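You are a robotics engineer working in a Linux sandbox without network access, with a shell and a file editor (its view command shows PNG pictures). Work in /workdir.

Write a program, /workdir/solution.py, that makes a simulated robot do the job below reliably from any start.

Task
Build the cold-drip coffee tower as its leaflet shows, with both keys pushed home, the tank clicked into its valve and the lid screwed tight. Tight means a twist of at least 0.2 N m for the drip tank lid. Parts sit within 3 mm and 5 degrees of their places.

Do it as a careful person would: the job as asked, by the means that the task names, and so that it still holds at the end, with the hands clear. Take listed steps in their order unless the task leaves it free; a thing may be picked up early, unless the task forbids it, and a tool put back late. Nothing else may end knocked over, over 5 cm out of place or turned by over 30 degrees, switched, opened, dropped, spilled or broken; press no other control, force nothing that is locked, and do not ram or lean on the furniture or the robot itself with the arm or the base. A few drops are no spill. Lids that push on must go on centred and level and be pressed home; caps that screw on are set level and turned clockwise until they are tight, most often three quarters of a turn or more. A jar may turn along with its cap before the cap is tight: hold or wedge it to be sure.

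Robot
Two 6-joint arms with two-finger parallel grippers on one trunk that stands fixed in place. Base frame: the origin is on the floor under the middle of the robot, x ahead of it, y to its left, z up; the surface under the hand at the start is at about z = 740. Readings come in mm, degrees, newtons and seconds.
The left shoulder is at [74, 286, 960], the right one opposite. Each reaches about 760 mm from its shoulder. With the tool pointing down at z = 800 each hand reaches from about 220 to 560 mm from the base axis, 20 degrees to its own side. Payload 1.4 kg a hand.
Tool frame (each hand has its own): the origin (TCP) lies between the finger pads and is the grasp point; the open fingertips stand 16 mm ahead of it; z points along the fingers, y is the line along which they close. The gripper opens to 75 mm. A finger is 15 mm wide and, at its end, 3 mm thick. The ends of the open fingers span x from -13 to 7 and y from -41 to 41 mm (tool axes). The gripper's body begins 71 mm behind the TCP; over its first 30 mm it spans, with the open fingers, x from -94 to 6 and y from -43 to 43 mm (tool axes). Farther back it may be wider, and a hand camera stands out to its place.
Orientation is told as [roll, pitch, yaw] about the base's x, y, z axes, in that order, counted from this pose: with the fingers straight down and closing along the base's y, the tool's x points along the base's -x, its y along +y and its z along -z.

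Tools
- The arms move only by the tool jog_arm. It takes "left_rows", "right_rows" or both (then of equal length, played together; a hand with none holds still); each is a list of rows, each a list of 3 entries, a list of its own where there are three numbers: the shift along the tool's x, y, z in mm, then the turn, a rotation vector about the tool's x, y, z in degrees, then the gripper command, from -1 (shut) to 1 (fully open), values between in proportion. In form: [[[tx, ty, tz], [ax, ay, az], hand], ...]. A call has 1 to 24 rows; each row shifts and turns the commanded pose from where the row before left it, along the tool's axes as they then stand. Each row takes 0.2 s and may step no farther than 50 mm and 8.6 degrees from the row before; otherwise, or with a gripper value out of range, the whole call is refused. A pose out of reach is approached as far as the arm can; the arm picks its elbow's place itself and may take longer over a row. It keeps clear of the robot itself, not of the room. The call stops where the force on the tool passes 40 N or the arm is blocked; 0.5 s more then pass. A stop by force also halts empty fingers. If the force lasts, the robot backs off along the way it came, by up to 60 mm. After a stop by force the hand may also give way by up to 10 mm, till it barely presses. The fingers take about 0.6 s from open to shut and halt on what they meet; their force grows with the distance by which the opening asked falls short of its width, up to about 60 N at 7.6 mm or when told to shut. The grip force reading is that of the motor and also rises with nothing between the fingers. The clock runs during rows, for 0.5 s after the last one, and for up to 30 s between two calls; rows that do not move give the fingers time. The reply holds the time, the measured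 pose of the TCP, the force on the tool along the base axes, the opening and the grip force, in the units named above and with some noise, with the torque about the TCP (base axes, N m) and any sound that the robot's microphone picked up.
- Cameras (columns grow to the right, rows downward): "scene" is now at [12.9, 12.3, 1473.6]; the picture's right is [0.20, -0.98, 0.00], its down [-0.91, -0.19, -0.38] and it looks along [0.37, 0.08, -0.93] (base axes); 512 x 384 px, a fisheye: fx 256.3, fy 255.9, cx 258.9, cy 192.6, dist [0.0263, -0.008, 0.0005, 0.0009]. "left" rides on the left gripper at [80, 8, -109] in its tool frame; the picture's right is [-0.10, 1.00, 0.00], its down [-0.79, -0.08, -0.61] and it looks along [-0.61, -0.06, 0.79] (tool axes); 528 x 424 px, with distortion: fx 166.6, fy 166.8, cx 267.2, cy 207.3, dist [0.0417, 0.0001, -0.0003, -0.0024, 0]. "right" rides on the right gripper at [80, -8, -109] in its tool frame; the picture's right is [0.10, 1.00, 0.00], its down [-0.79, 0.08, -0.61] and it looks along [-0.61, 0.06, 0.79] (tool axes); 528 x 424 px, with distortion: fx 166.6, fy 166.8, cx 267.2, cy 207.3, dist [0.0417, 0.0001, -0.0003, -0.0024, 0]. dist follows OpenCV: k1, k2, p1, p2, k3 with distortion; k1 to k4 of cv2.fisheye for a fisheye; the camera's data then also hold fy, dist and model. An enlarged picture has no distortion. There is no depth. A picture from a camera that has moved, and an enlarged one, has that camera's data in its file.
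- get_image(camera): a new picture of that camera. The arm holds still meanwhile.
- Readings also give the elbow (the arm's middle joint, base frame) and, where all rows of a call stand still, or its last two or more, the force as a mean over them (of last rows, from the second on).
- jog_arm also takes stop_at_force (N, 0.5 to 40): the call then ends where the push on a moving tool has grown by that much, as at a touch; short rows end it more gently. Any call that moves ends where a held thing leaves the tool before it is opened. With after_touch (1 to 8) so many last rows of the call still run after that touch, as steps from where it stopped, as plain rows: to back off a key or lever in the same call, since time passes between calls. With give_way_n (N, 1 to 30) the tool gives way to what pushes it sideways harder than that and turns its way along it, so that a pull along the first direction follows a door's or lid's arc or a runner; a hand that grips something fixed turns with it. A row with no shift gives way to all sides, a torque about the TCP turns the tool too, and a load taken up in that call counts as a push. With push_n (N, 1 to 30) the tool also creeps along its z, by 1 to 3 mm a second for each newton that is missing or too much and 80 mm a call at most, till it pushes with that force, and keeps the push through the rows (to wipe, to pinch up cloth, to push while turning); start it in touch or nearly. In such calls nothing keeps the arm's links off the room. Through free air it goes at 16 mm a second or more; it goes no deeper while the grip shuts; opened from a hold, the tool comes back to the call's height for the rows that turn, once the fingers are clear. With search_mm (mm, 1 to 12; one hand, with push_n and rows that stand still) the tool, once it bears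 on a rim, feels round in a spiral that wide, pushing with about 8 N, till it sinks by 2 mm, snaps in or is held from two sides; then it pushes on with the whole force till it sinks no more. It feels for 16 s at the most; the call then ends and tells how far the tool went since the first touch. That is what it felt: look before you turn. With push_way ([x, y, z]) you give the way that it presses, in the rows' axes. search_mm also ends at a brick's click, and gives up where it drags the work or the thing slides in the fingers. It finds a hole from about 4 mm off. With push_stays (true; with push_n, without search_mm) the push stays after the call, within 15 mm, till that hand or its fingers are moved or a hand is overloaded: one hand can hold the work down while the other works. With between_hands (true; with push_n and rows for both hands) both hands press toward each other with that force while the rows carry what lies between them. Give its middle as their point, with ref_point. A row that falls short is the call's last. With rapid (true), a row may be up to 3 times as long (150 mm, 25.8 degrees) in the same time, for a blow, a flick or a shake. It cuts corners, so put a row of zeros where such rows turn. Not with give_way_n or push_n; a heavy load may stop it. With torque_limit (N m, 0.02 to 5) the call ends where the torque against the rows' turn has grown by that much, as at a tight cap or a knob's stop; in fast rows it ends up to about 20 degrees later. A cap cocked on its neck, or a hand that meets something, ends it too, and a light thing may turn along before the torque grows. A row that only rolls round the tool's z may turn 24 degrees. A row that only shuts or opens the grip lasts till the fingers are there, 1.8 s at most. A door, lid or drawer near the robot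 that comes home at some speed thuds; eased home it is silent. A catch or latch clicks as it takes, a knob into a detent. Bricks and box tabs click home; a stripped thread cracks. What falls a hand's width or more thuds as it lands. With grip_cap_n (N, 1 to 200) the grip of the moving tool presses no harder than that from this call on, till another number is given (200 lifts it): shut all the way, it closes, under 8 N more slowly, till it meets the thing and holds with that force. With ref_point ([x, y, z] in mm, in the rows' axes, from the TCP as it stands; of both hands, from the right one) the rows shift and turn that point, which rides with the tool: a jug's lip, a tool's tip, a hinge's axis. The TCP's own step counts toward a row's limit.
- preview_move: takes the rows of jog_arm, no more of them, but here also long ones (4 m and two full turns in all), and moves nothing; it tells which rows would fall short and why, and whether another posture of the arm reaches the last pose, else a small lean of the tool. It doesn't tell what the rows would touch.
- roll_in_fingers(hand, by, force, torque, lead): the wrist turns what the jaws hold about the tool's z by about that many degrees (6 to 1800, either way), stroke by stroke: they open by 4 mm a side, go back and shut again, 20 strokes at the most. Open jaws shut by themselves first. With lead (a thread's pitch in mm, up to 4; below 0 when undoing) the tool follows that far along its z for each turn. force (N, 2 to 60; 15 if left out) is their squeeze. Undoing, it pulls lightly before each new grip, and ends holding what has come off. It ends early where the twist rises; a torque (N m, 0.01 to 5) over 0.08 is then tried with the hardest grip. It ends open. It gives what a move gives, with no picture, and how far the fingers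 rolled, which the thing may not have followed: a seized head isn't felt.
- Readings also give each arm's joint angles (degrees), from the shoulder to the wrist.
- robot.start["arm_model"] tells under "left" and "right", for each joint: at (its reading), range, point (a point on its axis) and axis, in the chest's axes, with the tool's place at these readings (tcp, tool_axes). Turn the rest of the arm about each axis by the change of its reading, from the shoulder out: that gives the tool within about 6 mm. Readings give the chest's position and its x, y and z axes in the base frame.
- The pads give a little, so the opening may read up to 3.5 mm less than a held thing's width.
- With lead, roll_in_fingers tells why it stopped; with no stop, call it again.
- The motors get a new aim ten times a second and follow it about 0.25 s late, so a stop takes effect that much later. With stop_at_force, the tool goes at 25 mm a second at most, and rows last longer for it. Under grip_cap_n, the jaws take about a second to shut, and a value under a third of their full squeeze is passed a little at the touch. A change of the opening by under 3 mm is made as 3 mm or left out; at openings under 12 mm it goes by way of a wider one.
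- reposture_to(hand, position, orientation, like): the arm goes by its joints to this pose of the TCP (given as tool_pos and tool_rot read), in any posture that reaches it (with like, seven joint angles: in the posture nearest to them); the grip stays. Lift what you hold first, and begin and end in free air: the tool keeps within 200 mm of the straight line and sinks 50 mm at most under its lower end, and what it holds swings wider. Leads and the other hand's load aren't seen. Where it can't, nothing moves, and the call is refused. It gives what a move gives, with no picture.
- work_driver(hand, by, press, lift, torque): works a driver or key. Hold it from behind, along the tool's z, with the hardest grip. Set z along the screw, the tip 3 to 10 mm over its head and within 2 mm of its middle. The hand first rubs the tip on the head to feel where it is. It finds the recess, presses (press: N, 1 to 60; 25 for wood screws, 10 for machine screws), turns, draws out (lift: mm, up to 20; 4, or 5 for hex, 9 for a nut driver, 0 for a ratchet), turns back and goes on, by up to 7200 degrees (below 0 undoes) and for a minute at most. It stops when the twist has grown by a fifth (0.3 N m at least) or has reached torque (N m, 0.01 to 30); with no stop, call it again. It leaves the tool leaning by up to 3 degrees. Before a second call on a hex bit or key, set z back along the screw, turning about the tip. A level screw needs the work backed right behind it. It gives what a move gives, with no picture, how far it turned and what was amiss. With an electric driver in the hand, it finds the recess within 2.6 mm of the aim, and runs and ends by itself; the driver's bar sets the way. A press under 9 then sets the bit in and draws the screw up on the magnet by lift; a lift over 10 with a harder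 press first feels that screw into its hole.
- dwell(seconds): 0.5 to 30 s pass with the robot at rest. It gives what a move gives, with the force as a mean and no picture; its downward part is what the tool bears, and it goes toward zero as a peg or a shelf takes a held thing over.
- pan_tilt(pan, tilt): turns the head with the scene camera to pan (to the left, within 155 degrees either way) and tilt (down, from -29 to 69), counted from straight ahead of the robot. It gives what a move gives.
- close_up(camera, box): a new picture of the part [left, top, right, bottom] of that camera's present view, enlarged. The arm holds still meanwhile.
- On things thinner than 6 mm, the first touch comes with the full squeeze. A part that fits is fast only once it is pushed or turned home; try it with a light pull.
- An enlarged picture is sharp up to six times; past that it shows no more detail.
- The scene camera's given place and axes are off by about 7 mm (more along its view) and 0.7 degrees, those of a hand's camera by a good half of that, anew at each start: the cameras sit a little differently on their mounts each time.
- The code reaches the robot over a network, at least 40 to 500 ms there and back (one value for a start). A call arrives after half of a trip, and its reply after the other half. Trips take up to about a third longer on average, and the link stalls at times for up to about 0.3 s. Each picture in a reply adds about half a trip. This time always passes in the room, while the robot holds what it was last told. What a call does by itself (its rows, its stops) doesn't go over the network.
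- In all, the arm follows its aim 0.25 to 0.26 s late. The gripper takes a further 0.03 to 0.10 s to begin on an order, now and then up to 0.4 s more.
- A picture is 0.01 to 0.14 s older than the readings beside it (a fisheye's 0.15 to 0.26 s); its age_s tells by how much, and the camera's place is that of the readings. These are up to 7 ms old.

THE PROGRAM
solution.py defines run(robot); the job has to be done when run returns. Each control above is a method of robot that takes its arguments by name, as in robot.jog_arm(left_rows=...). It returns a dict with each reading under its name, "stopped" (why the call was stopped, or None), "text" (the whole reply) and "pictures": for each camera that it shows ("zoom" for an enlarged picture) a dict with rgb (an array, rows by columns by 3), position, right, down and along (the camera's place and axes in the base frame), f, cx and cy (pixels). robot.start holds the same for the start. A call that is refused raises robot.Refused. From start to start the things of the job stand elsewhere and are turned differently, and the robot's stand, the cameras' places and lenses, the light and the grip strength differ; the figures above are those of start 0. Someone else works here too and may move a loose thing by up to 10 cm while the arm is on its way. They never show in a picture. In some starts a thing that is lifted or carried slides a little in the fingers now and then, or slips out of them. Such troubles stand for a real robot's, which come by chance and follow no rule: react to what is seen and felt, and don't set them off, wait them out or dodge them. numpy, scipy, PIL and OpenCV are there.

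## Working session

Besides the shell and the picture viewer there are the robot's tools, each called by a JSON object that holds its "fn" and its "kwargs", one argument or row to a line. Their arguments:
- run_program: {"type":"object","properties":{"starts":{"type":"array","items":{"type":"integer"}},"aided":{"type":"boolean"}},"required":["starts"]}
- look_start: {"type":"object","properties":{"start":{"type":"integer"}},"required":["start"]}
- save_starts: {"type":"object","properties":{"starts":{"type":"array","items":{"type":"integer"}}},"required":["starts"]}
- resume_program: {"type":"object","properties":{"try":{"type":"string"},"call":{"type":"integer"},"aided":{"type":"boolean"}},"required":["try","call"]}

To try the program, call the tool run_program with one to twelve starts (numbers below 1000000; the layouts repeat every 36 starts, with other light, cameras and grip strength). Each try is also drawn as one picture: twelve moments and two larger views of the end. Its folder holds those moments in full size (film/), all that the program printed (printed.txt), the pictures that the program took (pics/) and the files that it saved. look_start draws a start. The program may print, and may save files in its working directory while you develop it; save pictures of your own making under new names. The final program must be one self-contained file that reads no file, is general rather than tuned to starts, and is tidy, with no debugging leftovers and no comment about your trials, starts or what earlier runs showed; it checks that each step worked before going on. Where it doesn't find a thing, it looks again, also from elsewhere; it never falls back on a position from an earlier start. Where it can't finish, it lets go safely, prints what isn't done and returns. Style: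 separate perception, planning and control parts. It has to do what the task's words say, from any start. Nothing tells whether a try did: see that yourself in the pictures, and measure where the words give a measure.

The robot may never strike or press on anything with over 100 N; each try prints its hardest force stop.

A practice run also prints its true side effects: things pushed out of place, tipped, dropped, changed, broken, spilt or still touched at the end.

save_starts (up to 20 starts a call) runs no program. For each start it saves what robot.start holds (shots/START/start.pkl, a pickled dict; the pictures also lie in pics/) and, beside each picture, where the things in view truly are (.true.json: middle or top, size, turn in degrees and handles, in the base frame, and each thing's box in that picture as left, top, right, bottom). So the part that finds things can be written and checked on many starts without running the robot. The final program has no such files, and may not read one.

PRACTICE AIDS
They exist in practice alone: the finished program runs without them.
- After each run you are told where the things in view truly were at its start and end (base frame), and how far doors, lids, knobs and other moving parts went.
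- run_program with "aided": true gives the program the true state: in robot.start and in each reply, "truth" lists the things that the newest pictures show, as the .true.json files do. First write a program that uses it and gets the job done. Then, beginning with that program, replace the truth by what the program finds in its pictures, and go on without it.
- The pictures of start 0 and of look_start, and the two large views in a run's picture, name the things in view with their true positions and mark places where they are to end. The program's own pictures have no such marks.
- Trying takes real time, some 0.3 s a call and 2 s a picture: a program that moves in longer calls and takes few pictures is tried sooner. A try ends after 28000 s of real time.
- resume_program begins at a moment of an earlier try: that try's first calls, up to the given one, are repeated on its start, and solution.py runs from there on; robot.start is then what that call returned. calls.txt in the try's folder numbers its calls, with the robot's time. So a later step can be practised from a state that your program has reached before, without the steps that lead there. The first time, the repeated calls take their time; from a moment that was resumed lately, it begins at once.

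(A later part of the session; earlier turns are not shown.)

View /tmp/m.png

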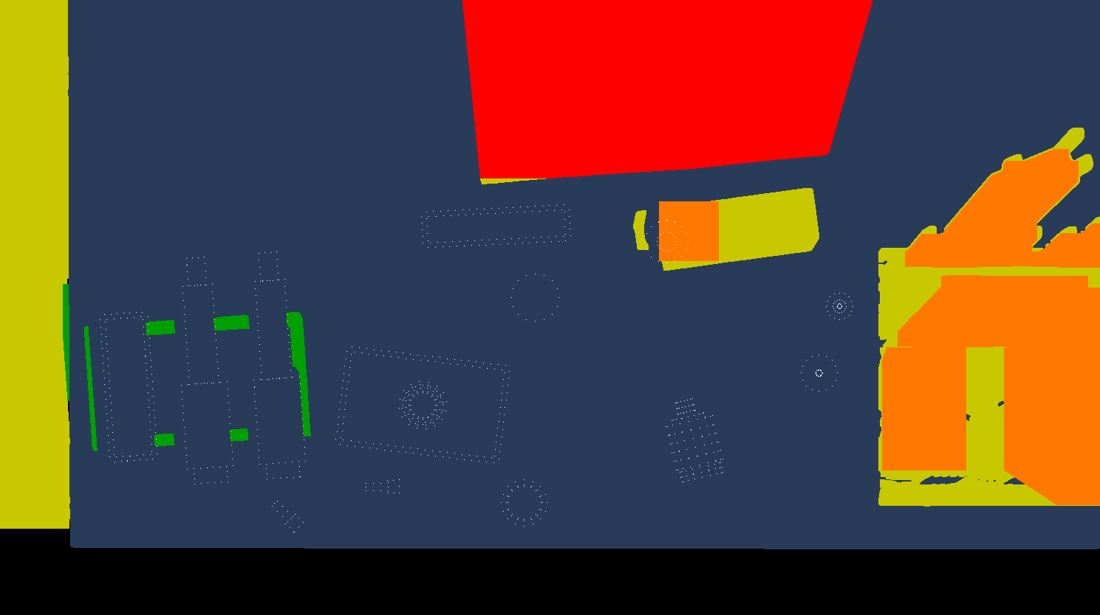

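```bash
cd /workdir && wc -l src/*.py dev/*.py dev/*.sh && cat src/00_head.py src/10_geometry.py src/20_shapes.py
```

```text
    14 src/00_head.py
   164 src/10_geometry.py
   228 src/20_shapes.py
   202 src/30_robot.py
    74 src/35_scene.py
   213 src/40_fit.py
   195 src/45_find.py
   236 src/47_eyes.py
   235 src/50_space.py
   419 src/55_grasps.py
   137 src/60_driver.py
   164 src/70_hands.py
   270 src/75_fitter.py
   150 src/80_job.py
    30 dev/cal1.py
    39 dev/cal2.py
    35 dev/cal3.py
    26 dev/cal4.py
    26 dev/ck.py
    93 dev/dims.py
    24 dev/dv.py
    10 dev/ed.py
    37 dev/ex1.py
    24 dev/ex10.py
    19 dev/ex11.py
    29 dev/ex12.py
    27 dev/ex13.py
    27 dev/ex2.py
    25 dev/ex3.py
    57 dev/ex4.py
    29 dev/ex5.py
    25 dev/ex6.py
     8 dev/ex7.py
    34 dev/ex8.py
    15 dev/ex9.py
    66 dev/exlib.py
    26 dev/fing.py
    17 dev/gover.py
   151 dev/harness.py
    65 dev/kin.py
    20 dev/layouts.py
    62 dev/mock.py
    30 dev/mockx.py
    14 dev/mont.py
    20 dev/tfind.py
    36 dev/tplan.py
    11 dev/truth.py
    34 dev/why.py
     5 dev/b.sh
     3 dev/lg.sh
     5 dev/mk.sh
  3905 total
"""Builds the cold-drip coffee tower with two arms.

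The file has five parts: geometry, models (the parts and the robot), perception,
planning and control. Lengths are in mm, angles in degrees, forces in newtons.
"""
import itertools
import math

import cv2
import numpy as np
from scipy.linalg import block_diag
from scipy.spatial import ConvexHull
from scipy.spatial.transform import Rotation


# =============================================================================
# Geometry
# =============================================================================

X, Y, Z = np.eye(3)
DEGREE = math.pi / 180


def unit(v):
    v = np.asarray(v, float)
    return v / np.maximum(np.linalg.norm(v, axis=-1, keepdims=True), 1e-12)


def norm(v):
    return float(np.linalg.norm(v))


def wrap(angle):
    return (angle + 180.0) % 360.0 - 180.0


def sind(angle):
    return np.sin(angle * DEGREE)


def cosd(angle):
    return np.cos(angle * DEGREE)


def azimuth(v):
    return float(np.degrees(np.arctan2(v[1], v[0])))


def angle_between(a, b):
    return float(np.degrees(np.arccos(np.clip(unit(a) @ unit(b), -1.0, 1.0))))


def rot(vector):
    return Rotation.from_rotvec(np.asarray(vector, float), degrees=True).as_matrix()


def rotvec(R):
    return Rotation.from_matrix(R).as_rotvec(degrees=True)


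def rx(angle):
    c, s = math.cos(angle * DEGREE), math.sin(angle * DEGREE)
    return np.array([[1.0, 0.0, 0.0], [0.0, c, -s], [0.0, s, c]])


def ry(angle):
    c, s = math.cos(angle * DEGREE), math.sin(angle * DEGREE)
    return np.array([[c, 0.0, s], [0.0, 1.0, 0.0], [-s, 0.0, c]])


def rz(angle):
    c, s = math.cos(angle * DEGREE), math.sin(angle * DEGREE)
    return np.array([[c, -s, 0.0], [s, c, 0.0], [0.0, 0.0, 1.0]])


def turn_onto(a, b):
    """The least rotation that takes direction a to direction b."""
    axis = np.cross(a, b)
    if norm(axis) < 1e-9:
        axis = np.cross(a, X if abs(a[0]) < 0.9 else Y)
    return rot(unit(axis) * angle_between(a, b))


class Pose:
    """A place p and axes R (as columns)."""

    def __init__(self, p=(0.0, 0.0, 0.0), R=None):
        self.p = np.array(p, float)
        self.R = np.eye(3) if R is None else np.array(R, float)

    def __matmul__(self, other):
        return Pose(self.p + self.R @ other.p, self.R @ other.R)

    def __call__(self, points):
        return np.asarray(points, float) @ self.R.T + self.p

    def local(self, points):
        return (np.asarray(points, float) - self.p) @ self.R

    def inv(self):
        return Pose(-self.R.T @ self.p, self.R.T)

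    def shifted(self, shift):
        return Pose(self.p + shift, self.R)

    def turned(self, R, about):
        return Pose(about + R @ (self.p - about), R @ self.R)

    def stepped(self, step):
        """This pose after a shift and a turn (six numbers) in its own axes."""
        return self @ Pose(step[:3], rot(step[3:]))

    def step_to(self, other):
        return np.r_[self.local(other.p), rotvec(self.R.T @ other.R)]

    def toward(self, other, share):
        return self.stepped(self.step_to(other) * share)


class Frame:
    """A pose within a parent frame; with a shape it is a body that pictures can show."""

    def __init__(self, pose, parent=None, shape=None, name=''):
        self.pose, self.parent, self.shape, self.name = pose, parent, shape, name

    def world(self):
        return self.pose if self.parent is None else self.parent.world() @ self.pose

    def chain(self):
        return [self] + ([] if self.parent is None else self.parent.chain())

    def put(self, world_pose):
        self.pose = world_pose if self.parent is None else self.parent.world().inv() @ world_pose

    def attach(self, parent):
        world_pose = self.world()
        self.parent = parent
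        self.put(world_pose)


class Solid:
    """A convex body: the points x with normals @ x <= offsets. Its cloud dots its edges."""

    def __init__(self, corners, spacing=7.0):
        corners = np.asarray(corners, float)
        hull = ConvexHull(corners)
        planes = np.unique(hull.equations.round(4), axis=0)
        dots = [corners[hull.vertices]]
        for face, neighbours in enumerate(hull.neighbors):
            for k, other in enumerate(neighbours):
                if other > face and hull.equations[face, :3] @ hull.equations[other, :3] < 0.995:
                    a, b = corners[np.delete(hull.simplices[face], k)]
                    dots.append(np.linspace(a, b, 2 + int(norm(b - a) / spacing / 1.3))[1:-1])
        self.cloud = np.vstack(dots)
        self.normals, self.offsets = planes[:, :3], -planes[:, 3]
        self.corners = corners
        self.middle = (corners.min(0) + corners.max(0)) / 2
        self.radius = np.linalg.norm(corners - self.middle, axis=1).max()

    def hides(self, eye, points, grow):
        """Whether the body, grown by so much, lies between the eye and each point."""
        room = self.offsets + grow - self.normals @ eye
        rate = (points - eye) @ self.normals.T
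        rate = np.where(np.abs(rate) < 1e-9, 1e-9, rate)
        t = room / rate
        enter = np.where(rate < 0, t, 0.0).max(1)
        leave = np.where(rate > 0, t, 1.0).min(1)
        return np.maximum(enter, 0.0) < np.minimum(leave, 1.0)


def box(x, y, z, spacing=7.0):
    return Solid(list(itertools.product(x, y, z)), spacing)


def drum(*levels):
    """A round solid from its (radius, z) levels."""
    angles = np.arange(16) * 22.5
    return Solid([(r * cosd(a), r * sind(a), z) for r, z in levels for a in angles], spacing=9.0)


# =============================================================================
# Models: the parts
# =============================================================================

TABLE = 740.0
STEP_EDGE, WHITE_LINE = 0, 1


class Shape:
    """What a thing looks like (its edges) and what room it takes (its solids)."""

    def __init__(self, solids, glass=False, spacing=2.5):
        self.solids, self.glass, self.spacing = solids, glass, spacing
        self.corners = np.vstack([s.corners for s in solids])
        self.middle = (self.corners.min(0) + self.corners.max(0)) / 2
        self.half = self.corners.max(0) - self.middle
        self.radius = np.linalg.norm(self.corners - self.middle, axis=1).max()
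        self.cloud = np.vstack([s.cloud for s in solids])
        self.normals = np.vstack([s.normals for s in solids])
        self.offsets = np.concatenate([s.offsets for s in solids])
        self.firsts = np.cumsum([0] + [len(s.offsets) for s in solids[:-1]])
        self.samples = np.zeros((0, 13))
        self.flanks = []
        self.round = False

    def distance(self, points):
        return np.maximum.reduceat(points @ self.normals.T - self.offsets, self.firsts, axis=-1).min(-1)

    def core(self):
        """Points spread through the inside."""
        random = np.random.default_rng(0)
        return np.vstack([0.3 * s.middle + 0.7 * s.cloud[random.integers(len(s.cloud), size=24 // len(self.solids))]
                          for s in self.solids])

    def add(self, points, tangents, face_a, face_b, kind=STEP_EDGE):
        columns = np.broadcast_arrays(points, unit(tangents), unit(face_a), unit(face_b))
        self.samples = np.vstack([self.samples, np.c_[np.hstack(columns), np.full(len(points), kind)]])

    def along(self, a, b):
        count = max(1, round(norm(b - a) / self.spacing))
        return a + (b - a) * ((np.arange(count) + 0.5) / count)[:, None]

    def prism(self, outline, low, high, hole=False, pose=Pose(), faces=(1, -1)):
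        """Adds the edges of an anticlockwise outline that runs from z = low to z = high."""
        outline = np.c_[np.asarray(outline, float), np.zeros(len(outline))]
        sides = np.roll(outline, -1, 0) - outline
        outward = unit(np.cross(sides, Z))
        for i, (corner, side, out) in enumerate(zip(outline, sides, outward)):
            for face in faces:
                start = corner + Z * (high if face > 0 else low)
                self.add(pose(self.along(start, start + side)), pose.R @ side, pose.R @ Z * face,
                         pose.R @ (Z * face if hole else out))
            if not hole and np.cross(outward[i - 1], out)[2] > 0.6:
                self.add(pose(self.along(corner + Z * low, corner + Z * high)), pose.R @ Z,
                         pose.R @ outward[i - 1], pose.R @ out)
        return self

    def circle(self, radius, z, face_a, face_b, kind=STEP_EDGE):
        """Adds a circle round the z axis; the faces beside it are given as (outward, up)."""
        count = max(12, round(2 * np.pi * radius / self.spacing))
        angles = np.arange(count) * 360.0 / count
        out = np.c_[cosd(angles), sind(angles), np.zeros(count)]
        self.add(out * radius + Z * z, np.cross(Z, out), out * face_a[0] + Z * face_a[1],
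                 out * face_b[0] + Z * face_b[1], kind)
        return self

    def lathe(self, profile):
        """Adds the edges of an outer profile of (radius, z) points, from the bottom up."""
        self.round = True
        profile = np.array([(0.0, profile[0][1])] + list(profile) + [(0.0, profile[-1][1])])
        runs = np.diff(profile, axis=0)
        faces = unit(np.c_[runs[:, 1], -runs[:, 0]])
        for i in range(1, len(profile) - 1):
            if runs[i - 1][0] * runs[i][1] - runs[i - 1][1] * runs[i][0] > 0:
                self.circle(*profile[i], faces[i - 1], faces[i])
            if runs[i][1] > 2.5:
                self.flanks.append((self.along(profile[i], profile[i + 1]), faces[i]))
        return self

    def edges(self, eye):
        """Points, tangents and kinds of the edges that face an eye (in the shape's axes)."""
        s = self.samples
        sight = unit(eye - s[:, :3])
        s = s[np.maximum((sight * s[:, 6:9]).sum(1), (sight * s[:, 9:12]).sum(1)) > 0.04]
        points, tangents, kinds = [s[:, :3]], [s[:, 3:6]], [s[:, 12]]
        for levels, (out, up) in self.flanks:
            cosine = (out * levels[0, 0] - up * (eye[2] - levels[0, 1])) / max(out * norm(eye[:2]), 1e-6)
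            if abs(cosine) > 0.95:
                continue
            for side in (-1, 1):
                radial = rz(azimuth(eye) + side * np.degrees(np.arccos(cosine))) @ X
                points.append(levels[:, :1] * radial + levels[:, 1:] * Z)
                tangents.append(np.tile(out * Z - up * radial, (len(levels), 1)))
                kinds.append(np.full(len(levels), STEP_EDGE))
        return np.vstack(points), np.vstack(tangents), np.concatenate(kinds)


def rectangle(length, width, x=0.0, y=0.0, corner=0.0):
    points = []
    for k, (sx, sy) in enumerate(((1, 1), (-1, 1), (-1, -1), (1, -1))):
        for a in (90 * k + np.linspace(0, 90, 5) if corner else [0.0]):
            points.append((x + sx * (length / 2 - corner) + corner * cosd(a),
                           y + sy * (width / 2 - corner) + corner * sind(a)))
    return points


def mirrored(half):
    """An outline from its right half, listed from the bottom up."""
    return list(half) + [(-x, y) for x, y in reversed(half)]


SLOT_X = 58.0
FLAT = (0, 1)
UPRIGHT_SIDE = (1, 0)


def base_shape():
    shape = Shape([box((-94, 94), (-60, 60), (0, 24)), box((-100, 100), (-54, 54), (0, 24))])
    shape.prism(rectangle(200, 120, corner=8), 2, 24, faces=(1,))
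    for side in (-1, 1):
        shape.prism(rectangle(12.6, 40.6, x=side * SLOT_X), 2, 24, hole=True, faces=(1,))
    return shape.circle(29.8, 24, FLAT, FLAT)


def shelf_shape(width, slot, hole):
    half = width / 2
    shape = Shape([box((-84, 84), (-half, half), (0, 10)), box((-90, 90), (6 - half, half - 6), (0, 10))])
    shape.prism(rectangle(180, width, corner=8), 0, 10)
    for side in (-1, 1):
        shape.prism(rectangle(13, slot, x=side * SLOT_X), 0, 10, hole=True)
    return shape.circle(hole, 10, FLAT, FLAT).circle(hole, 0, (0, -1), (0, -1))


def upright_shape():
    """Width along x, thickness along y, the tenon's end at z = 0."""
    shape = Shape([box((-20, 20), (-6, 6), (0, 18.5)), box((-28, 28), (-6, 6), (18.5, 121.5)),
                   box((-18, 18), (-6, 6), (121.5, 241.5)), box((-11, 11), (-6, 6), (241.5, 275.5))])
    steps = [(20, 0), (20, 18.5), (28, 18.5), (28, 121.7), (18, 121.7), (18, 242), (11, 242), (11, 276)]
    shape.prism(mirrored(steps), -6, 6, pose=Pose(R=rx(90)))
    return shape.prism(rectangle(10.2, 9.5, y=257), -6, 6, hole=True, pose=Pose(R=rx(90)))


def key_shape():
    """The shank points along -x."""
    shape = Shape([box((7, 21), (-8, 8), (0, 22)), box((-20, 7), (-4.6, 4.6), (0, 8.4))], spacing=1.5)
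    shape.prism(rectangle(14, 16, x=14), 0, 22)
    return shape.prism([(7, 4.65), (-17, 4.65), (-21, 3), (-21, -3), (-17, -4.65), (7, -4.65)], 0, 8.4)


def with_rings(shape, radius, *heights):
    for z in heights:
        shape.circle(radius + 0.1, z, UPRIGHT_SIDE, UPRIGHT_SIDE, WHITE_LINE)
    return shape


def carafe_shape():
    shape = Shape([drum((29, 0), (29, 50), (21, 63)), drum((21, 63), (21, 72))], glass=True)
    shape.lathe([(27, 0), (29, 2), (29, 50), (21, 63), (21, 72)])
    return with_rings(shape.circle(17.9, 72, FLAT, FLAT).circle(26.4, 4, FLAT, FLAT), 29, 22.2, 40.2)


def chamber_shape():
    shape = Shape([drum((26, 20), (26, 80)), drum((11.7, 0), (11.7, 20))], glass=True)
    shape.lathe([(10.2, 0), (11.7, 1.5), (11.7, 20), (26, 20), (26, 80)])
    return with_rings(shape.circle(23, 80, FLAT, FLAT).circle(23, 23, FLAT, FLAT), 26, 49.8)


def tank_shape():
    shape = Shape([drum((11, 14.3), (29, 25.7), (29, 80.3), (25.5, 83.6)), drum((25.5, 83.6), (25.5, 96)),
                   drum((11, 0), (11, 14.3))], glass=True)
    shape.lathe([(9.5, 0), (11, 1.5), (11, 14.3), (29, 25.7), (29, 80.3), (25.5, 83.6), (25.5, 96)])
    for z in (3.9, 6.5):
        shape.circle(11.3, z, UPRIGHT_SIDE, UPRIGHT_SIDE)
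    return with_rings(shape, 29, 41.4, 58.8, 76.2)


def plug_shape(plug, plug_height, top, height):
    shape = Shape([drum((top, plug_height), (top, height)), drum((plug - 1.8, 0), (plug, 2), (plug, plug_height))])
    return shape.lathe([(plug - 1.8, 0), (plug, 2), (plug, plug_height), (top, plug_height), (top, height)])


def valve_shape():
    shape = Shape([drum((16, 26), (16, 44)), drum((3.1, 0), (7.9, 5.7), (7.9, 26))], spacing=1.8)
    return shape.lathe([(3.1, 0), (7.9, 5.7), (7.9, 26), (16, 26), (16, 44)]).circle(12.4, 44, FLAT, FLAT)


def filter_shape():
    shape = Shape([drum((22, 0), (22, 2.5)), drum((3.9, 2.5), (3.9, 74))])
    return shape.lathe([(22, 0), (22, 2.5), (3.9, 2.5), (3.9, 73), (2, 74)]).circle(18.9, 2.5, FLAT, FLAT)


SHAPES = {
    'base': base_shape(),
    'carafe': carafe_shape(),
    'funnel': plug_shape(17.2, 8, 24, 19),
    'upright': upright_shape(),
    'wide shelf': shelf_shape(58, 37, 12.5),
    'chamber': chamber_shape(),
    'filter': filter_shape(),
    'spreader': plug_shape(22.2, 7, 28, 17).circle(26.4, 17, FLAT, FLAT),
    'narrow shelf': shelf_shape(44, 23, 8.4),
    'key': key_shape(),
    'valve': valve_shape(),
    'tank': tank_shape(),
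    'lid': Shape([drum((29, 0), (29, 14))]).lathe([(29, 0), (29, 12.5), (27.5, 14)]),
}
COLOURS = {'base': 'wood', 'carafe': 'glass', 'funnel': 'black', 'upright': 'wood', 'wide shelf': 'wood',
           'chamber': 'glass', 'filter': 'steel', 'spreader': 'red', 'narrow shelf': 'wood', 'key': 'pale',
           'valve': 'brass', 'tank': 'glass', 'lid': 'black'}
WEIGHTS = {'carafe': 1.0, 'funnel': 0.15, 'upright': 0.85, 'wide shelf': 0.55, 'chamber': 0.8, 'filter': 0.15,
           'spreader': 0.2, 'narrow shelf': 0.45, 'key': 0.05, 'valve': 0.4, 'tank': 0.9, 'lid': 0.2}
RACKED = ('upright', 'wide shelf')

# The ways a part can rest, the usual one first.
STANDING, LYING, UPTURNED = np.eye(3), ry(90), ry(180)
RESTS = {'base': [STANDING], 'carafe': [STANDING, LYING, UPTURNED], 'funnel': [STANDING, UPTURNED],
         'upright': [rx(90), LYING], 'wide shelf': [STANDING], 'chamber': [STANDING, LYING, UPTURNED],
         'filter': [STANDING, ry(104)], 'spreader': [STANDING, UPTURNED], 'narrow shelf': [STANDING],
         'key': [STANDING, rx(90), rx(-90), LYING], 'valve': [STANDING, LYING, ry(68), UPTURNED],
         'tank': [LYING, UPTURNED, STANDING], 'lid': [STANDING, UPTURNED]}


def resting(shape, R, x=0.0, y=0.0):
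    """The pose of a shape that lies on the table with axes R and its middle over (x, y)."""
    middle = R @ shape.middle
    return Pose((x - middle[0], y - middle[1], TABLE - (shape.corners @ R[2]).min()), R)
```

```bash
cd /workdir && cat src/30_robot.py src/35_scene.py
```

```text
# =============================================================================
# Models: the robot
# =============================================================================

DOWN = np.diag([-1.0, 1.0, -1.0])
OPEN = 75.0
JOINT_LOW = np.array([-148.0, -88.0, 22.0, -88.0, 2.0, -118.0])
JOINT_HIGH = np.array([173.0, 118.0, 175.0, 88.0, 178.0, 118.0])
STIFFNESS = np.array([80.0, 80.0, 80.0, 10.0, 10.0, 10.0]) * DEGREE  # N m for each degree
SHOULDER, UPPER_ARM, FOREARM, FOREARM_RISE, WRIST, HAND, HAND_OFFSET = 20.0, 264.0, 245.0, 60.0, 74.0, 166.3, 44.0


def tool_axes(roll, pitch, yaw):
    return rz(yaw) @ ry(pitch) @ rx(roll) @ DOWN


def finger_shape(side):
    """A finger in tool axes, with its gripping face at y = 0."""
    def slab(*levels):
        return Solid([(x, side * y, z) for z, back, inner, outer in levels for x in (back, 7) for y in (inner, outer)], 6.0)

    return Shape([slab((16, -6, 0, 2.5), (10, -12, 0, 3.5), (-12, -28, 0, 7.5)),
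                  slab((-12, -28, 0, 7.5), (-42, -53, 1, 19)),
                  slab((-42, -53, 1, 19), (-56, -94, 1, 24), (-72, -94, 1, 24))])


def palm_shape(side):
    motor = [(-HAND_OFFSET + 32 * cosd(a), 32 * sind(a), z) for a in range(0, 360, 45) for z in (-88, -195)]
    camera = [(x, side * 9 + y, z) for y in (-12, 12) for x, z in ((101, -122), (88, -138), (71, -126), (84, -108))]
    return Shape([box((-94, 7), (-43, 43), (-88, -65)), Solid(motor), box((-94, -70), (-16, 16), (-110, -88)),
                  box((-15, 80), (side * 6 - 6, side * 6 + 6), (-131, -120)), Solid(camera)])


def limb_shape(*knots):
    """A link of the arm, round its (x, y, z, radius) knots."""
    ball = unit([d for d in itertools.product((-1, 0, 1), repeat=3) if 0 < np.abs(d).sum() < 3])
    return Shape([Solid(np.vstack([np.add(k[:3], 1.05 * k[3] * ball) for k in knots]), spacing=40.0)])


FINGERS = [finger_shape(1), finger_shape(-1)]
PALMS = {side: palm_shape(side) for side in (1, -1)}
LIMBS = [limb_shape((0, 0, 0, 45), (0, 0, UPPER_ARM, 45)),
         limb_shape((0, 0, 0, 42), (60, 0, FOREARM_RISE, 38), (FOREARM, 0, FOREARM_RISE, 38)),
         limb_shape((0, 0, 0, 36), (60, 0, -WRIST, 36), (0, 0, -WRIST, 30))]
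TRUNK = Shape([box((-100, 135), (-370, 370), (800, 960), 60.0), box((-50, 60), (-45, 55), (960, 1500), 60.0)])


class Arm:
    """An arm's kinematics, its learnt errors and the frames that ride on it.

    The errors are, in this order: the joints' offsets, their sag for each N m of load, their play,
    the shift and turn of the arm's foot, and the shift and turn of the camera on its mount.
    """

    OFFSET, SAG, PLAY, FOOT, MOUNT = (slice(k, k + 6) for k in range(0, 30, 6))
    USUAL = np.r_[0.2, 0.5, -0.2, 0, 0.4, 0, 0, 0.04, 0.04, 0.35, 0.6, 0, -0.125, -0.02, -0.01, -0.01, -0.05, -0.03,
                  0, 0, 4, 0, -1, 0, np.zeros(6)]
    DOUBT = np.r_[0.6, 0.5, 0.7, 3, 1.2, 2.5, 0, 0.01, 0.08, 0.2, 0.3, 0, 0.02, 0.01, 0.01, 0.01, 0.02, 0.01,
                  18, 16, 3, 0.2, 0.4, 1.0, 4.5, 3.5, 6.5, 0.35, 0.35, 0.35]
    WORKPLACE = np.array([420.0, 0.0, TABLE])

    def __init__(self, name):
        self.name, self.side = name, 1 if name == 'left' else -1
        self.foot = np.array([60.0, 300.0 * self.side, 960.0])
        self.tool = Frame(Pose(), shape=PALMS[self.side], name=name + ' hand')
        self.mount = Frame(Pose(), self.tool)
        self.grip = Frame(Pose(), self.tool)
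        self.fingers = [Frame(Pose(), self.tool, shape, name + ' finger') for shape in FINGERS]
        self.limbs = [Frame(Pose(), None, shape, name + ' limb') for shape in LIMBS]
        self.lens = np.array([80.0, 8.0 * self.side, -109.0])
        self.q, self.lag = None, np.zeros(6)
        self.reading, self.opening, self.held = Pose(), OPEN, None
        self.learn(self.USUAL.copy(), np.diag(self.DOUBT ** 2))

    def learn(self, errors, covariance):
        self.errors, self.covariance = errors, covariance
        self.mount.pose = Pose().stepped(errors[self.MOUNT])
        self.untrim()

    def calibrate(self, sightings):
        """Learns the errors from (angles, lag, true pose of the camera's mount, its covariance)."""
        prior = np.diag(self.DOUBT ** 2)
        for _ in range(3):
            slopes, misses = [], []
            for q, lag, seen_at, _ in sightings:
                slopes.append(self.slopes(q, lag))
                miss = (self.place(q, lag) @ self.mount.pose).step_to(seen_at)
                misses.append(miss + slopes[-1] @ (self.errors - self.USUAL))
            slopes = np.vstack(slopes)
            gain = prior @ slopes.T @ np.linalg.inv(slopes @ prior @ slopes.T + block_diag(*[s[3] for s in sightings]))
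            self.learn(self.USUAL + gain @ np.concatenate(misses), prior - gain @ slopes @ prior)

    def regrip(self):
        """Moves what a fit has learnt of the grip into the pose of the held part."""
        self.held.pose, self.grip.pose = self.grip.pose @ self.held.pose, Pose()

    def trim(self):
        """Makes the kinematics agree, hereabouts, with the place that pictures gave the tool."""
        self.stand = self.tool.pose @ self.place(self.q, self.lag).inv() @ self.stand

    def untrim(self):
        self.stand = Pose(self.WORKPLACE).stepped(self.errors[self.FOOT]) @ Pose(-self.WORKPLACE)
        if self.q is not None:
            self.tool.pose = self.place(self.q, self.lag)

    def note(self, reading, opening):
        """Takes in a reading of the tool's pose and of the opening."""
        q = self.inverse(reading, stretch=True)
        if self.q is not None:
            self.lag = np.clip(self.lag + (q - self.q) / 0.15, -1, 1)
        self.q, self.reading, self.opening = q, reading, opening
        self.tool.pose = self.place(q, self.lag)
        for finger, side in zip(self.fingers, (1, -1)):
            finger.pose = Pose(Y * side * opening / 2)
        for limb, pose in zip(self.limbs, self.limb_poses(q)):
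            limb.pose = pose

    def bodies(self):
        return [self.tool] + self.fingers + self.limbs

    def limb_poses(self, q):
        points, plane = self.links(q)[1], rz(-self.side * q[0])
        pitches = q[1], q[1] + q[2] - 90, q[1] + q[2] + q[3] - 180
        return [self.stand @ Pose(point, plane @ ry(pitch)) for point, pitch in zip(points[1:4], pitches)]

    def links(self, q):
        """The tool's pose, and a point on each joint's axis with that axis, for an ideal arm."""
        plane = rz(-self.side * q[0])
        shoulder = self.foot + SHOULDER * plane[:, 0]
        elbow = shoulder + plane @ ry(q[1])[:, 2] * UPPER_ARM
        wrist = elbow + plane @ ry(q[1] + q[2] - 90) @ (FOREARM, 0, FOREARM_RISE)
        bent = plane @ ry(q[1] + q[2] + q[3] - 180)
        knuckle = wrist - WRIST * bent[:, 2]
        hand = bent @ rx(self.side * (q[4] - 90)) @ rz(self.side * q[5])
        tool = Pose(knuckle + hand @ (-HAND_OFFSET, 0, -HAND), hand @ DOWN)
        return (tool, np.array([self.foot, shoulder, elbow, wrist, knuckle, knuckle]),
                np.array([-self.side * Z, *[plane[:, 1]] * 3, self.side * bent[:, 0], self.side * hand[:, 2]]))

    def forward(self, q):
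        return self.links(q)[0]

    def inverse(self, pose, stretch=False):
        """The joint angles of an ideal arm for a pose of the tool, or None beyond its reach."""
        x, y, z = pose.p - pose.R @ (HAND_OFFSET, 0, HAND) - self.foot
        heading = math.degrees(math.atan2(y, x))
        hand = rz(-heading) @ pose.R @ DOWN
        pitch = math.atan2(hand[0, 2], hand[2, 2])
        out, up = math.hypot(x, y) - SHOULDER + WRIST * math.sin(pitch), z + WRIST * math.cos(pitch)
        forearm = math.hypot(FOREARM, FOREARM_RISE)
        cosine = (out ** 2 + up ** 2 - UPPER_ARM ** 2 - forearm ** 2) / (2 * UPPER_ARM * forearm)
        if abs(cosine) > 1 and not stretch:
            return None
        bend = math.acos(max(-1.0, min(1.0, cosine)))
        lean = math.atan2(out, up) - math.atan2(forearm * math.sin(bend), UPPER_ARM + forearm * math.cos(bend))
        elbow = bend + math.atan2(FOREARM_RISE, FOREARM)
        return np.array([-self.side * heading, math.degrees(lean), math.degrees(elbow),
                         wrap(math.degrees(pitch - lean - elbow) + 180),
                         90 - self.side * math.degrees(math.asin(max(-1.0, min(1.0, hand[1, 2])))),
                         self.side * math.degrees(math.atan2(hand[1, 0], hand[1, 1]))])

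    @staticmethod
    def load(q):
        """The torque of the arm's own weight on each joint."""
        pitch = q[1] + q[2] + q[3] - 180
        wrist = -sind(pitch) * (0.8 + 0.53 * sind(q[4]))
        elbow = wrist + 4.2 * sind(q[1] + q[2]) - 1.03 * cosd(q[1] + q[2])
        return np.array([0, elbow + 7.0 * sind(q[1]), elbow, wrist, 0.53 * cosd(pitch) * cosd(q[4]), 0])

    def bend(self, q, lag=0.0):
        return self.errors[self.OFFSET] + self.errors[self.SAG] * self.load(q) + self.errors[self.PLAY] * lag

    def place(self, q, lag=0.0):
        """Where the tool truly is when the motors stand at q."""
        return self.stand @ self.forward(q + self.bend(q, lag))

    def solve(self, pose):
        """The motor angles that truly bring the tool to a pose, or None beyond its reach."""
        q = self.inverse(self.stand.inv() @ pose)
        return None if q is None else q - self.bend(q - self.errors[self.OFFSET])

    def strain(self, q, force, point, torque=(0, 0, 0)):
        """How far beyond q the soft motors must aim to exert a force, at a point in the tool's axes, and a torque."""
        tool, points, axes = self.links(q)
        return (axes * (np.cross(tool(point) - points, force) / 1000 + torque)).sum(1) / STIFFNESS

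    def slopes(self, q, lag):
        """How the true pose of the camera's mount (a step in the tool's axes) changes with the errors."""
        tool, points, axes = self.links(q + self.bend(q))

        def turning(about, directions):
            return np.c_[np.radians(np.cross(directions, tool.p - about)) @ tool.R, directions @ tool.R].T

        joints = turning(points, axes)
        return np.hstack([joints, joints * self.load(q), joints * lag, np.vstack([tool.R.T, np.zeros((3, 3))]),
                          turning(self.WORKPLACE, np.eye(3)), np.eye(6)])


def joint_room(q):
    """Degrees between these joint angles and the nearest limit."""
    return -99.0 if q is None else float(min((q - JOINT_LOW).min(), (JOINT_HIGH - q).min()))


# =============================================================================
# Models: the tower and the scene
# =============================================================================

class Seat:
    """A place in the tower, in the base's axes, for a kind of part; hosts are the kinds of part that it goes into.

    The part goes in along way, passes rims at so many mm before its place, and is let go at short before it.
    """

    def __init__(self, kind, hosts, place, rims, turn=0.0, way=-Z, short=0.0):
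        self.kind, self.hosts, self.pose = kind, hosts, Pose(place, rz(turn))
        self.rims, self.depth, self.way, self.short = rims, rims[0], way, short
        self.part, self.fast = None, False


def tower_seats():
    """The seats, step by step as the leaflet shows them; those of one step may be filled in any order."""
    return [[Seat('carafe', ['base'], 16 * Z, [8])],
            [Seat('funnel', ['carafe'], 80 * Z, [8])],
            [Seat('upright', ['base'], (side * SLOT_X, 0, 5.5), [18.5], 90) for side in (1, -1)],
            [Seat('wide shelf', ['upright'], 127.2 * Z, [154.3, 120.3])],
            [Seat('chamber', ['wide shelf'], 117.2 * Z, [20])],
            [Seat('filter', ['chamber', 'upright'], 140.2 * Z, [57], short=5)],
            [Seat('spreader', ['chamber', 'filter', 'upright'], 190.2 * Z, [24], short=4)],
            [Seat('narrow shelf', ['upright'], 247.5 * Z, [34])],
            [Seat('key', ['upright', 'narrow shelf'], (side * (SLOT_X - 1), 0, 258.3), [28], 90 - 90 * side, -side * X, 10)
             for side in (1, -1)],
            [Seat('valve', ['narrow shelf'], 231.5 * Z, [26], short=3)],
            [Seat('tank', ['valve', 'narrow shelf'], 261.5 * Z, [14])]]


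def lid_seat():
    """The lid's place in the tank's axes, where it lies before it is turned."""
    return Seat('lid', ['tank'], 87 * Z, [9])


def symmetries(kind):
    """The turns that leave a part as it was."""
    step = 15 if SHAPES[kind].round else 360 if kind == 'key' else 180
    return [Pose(R=rz(a)) for a in range(0, 360, step)]


class Scene:
    """What is known of the robot and the things before it."""

    def __init__(self):
        self.left, self.right = self.arms = [Arm('left'), Arm('right')]
        self.trunk = Frame(Pose(), shape=TRUNK, name='trunk')
        self.parts, self.lost, self.base, self.clutter = [], [], None, None

    def other(self, arm):
        return self.right if arm is self.left else self.left

    def bodies(self):
        return self.parts + self.left.bodies() + self.right.bodies() + [self.trunk]

    def loose(self, kind=None):
        """The parts that lie on the table, waiting to be used."""
        return [p for p in self.parts if p.parent is None and p is not self.base and kind in (None, p.name)]

    def holder(self, frame):
        """The arm that carries a frame, or None."""
        return next((arm for arm in self.arms if arm.tool in frame.chain()), None)

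    def carried(self, frame):
        """The parts that move with a frame."""
        return [p for p in self.parts if frame in p.chain()]


class Trouble(Exception):
    """A step didn't work out."""
```

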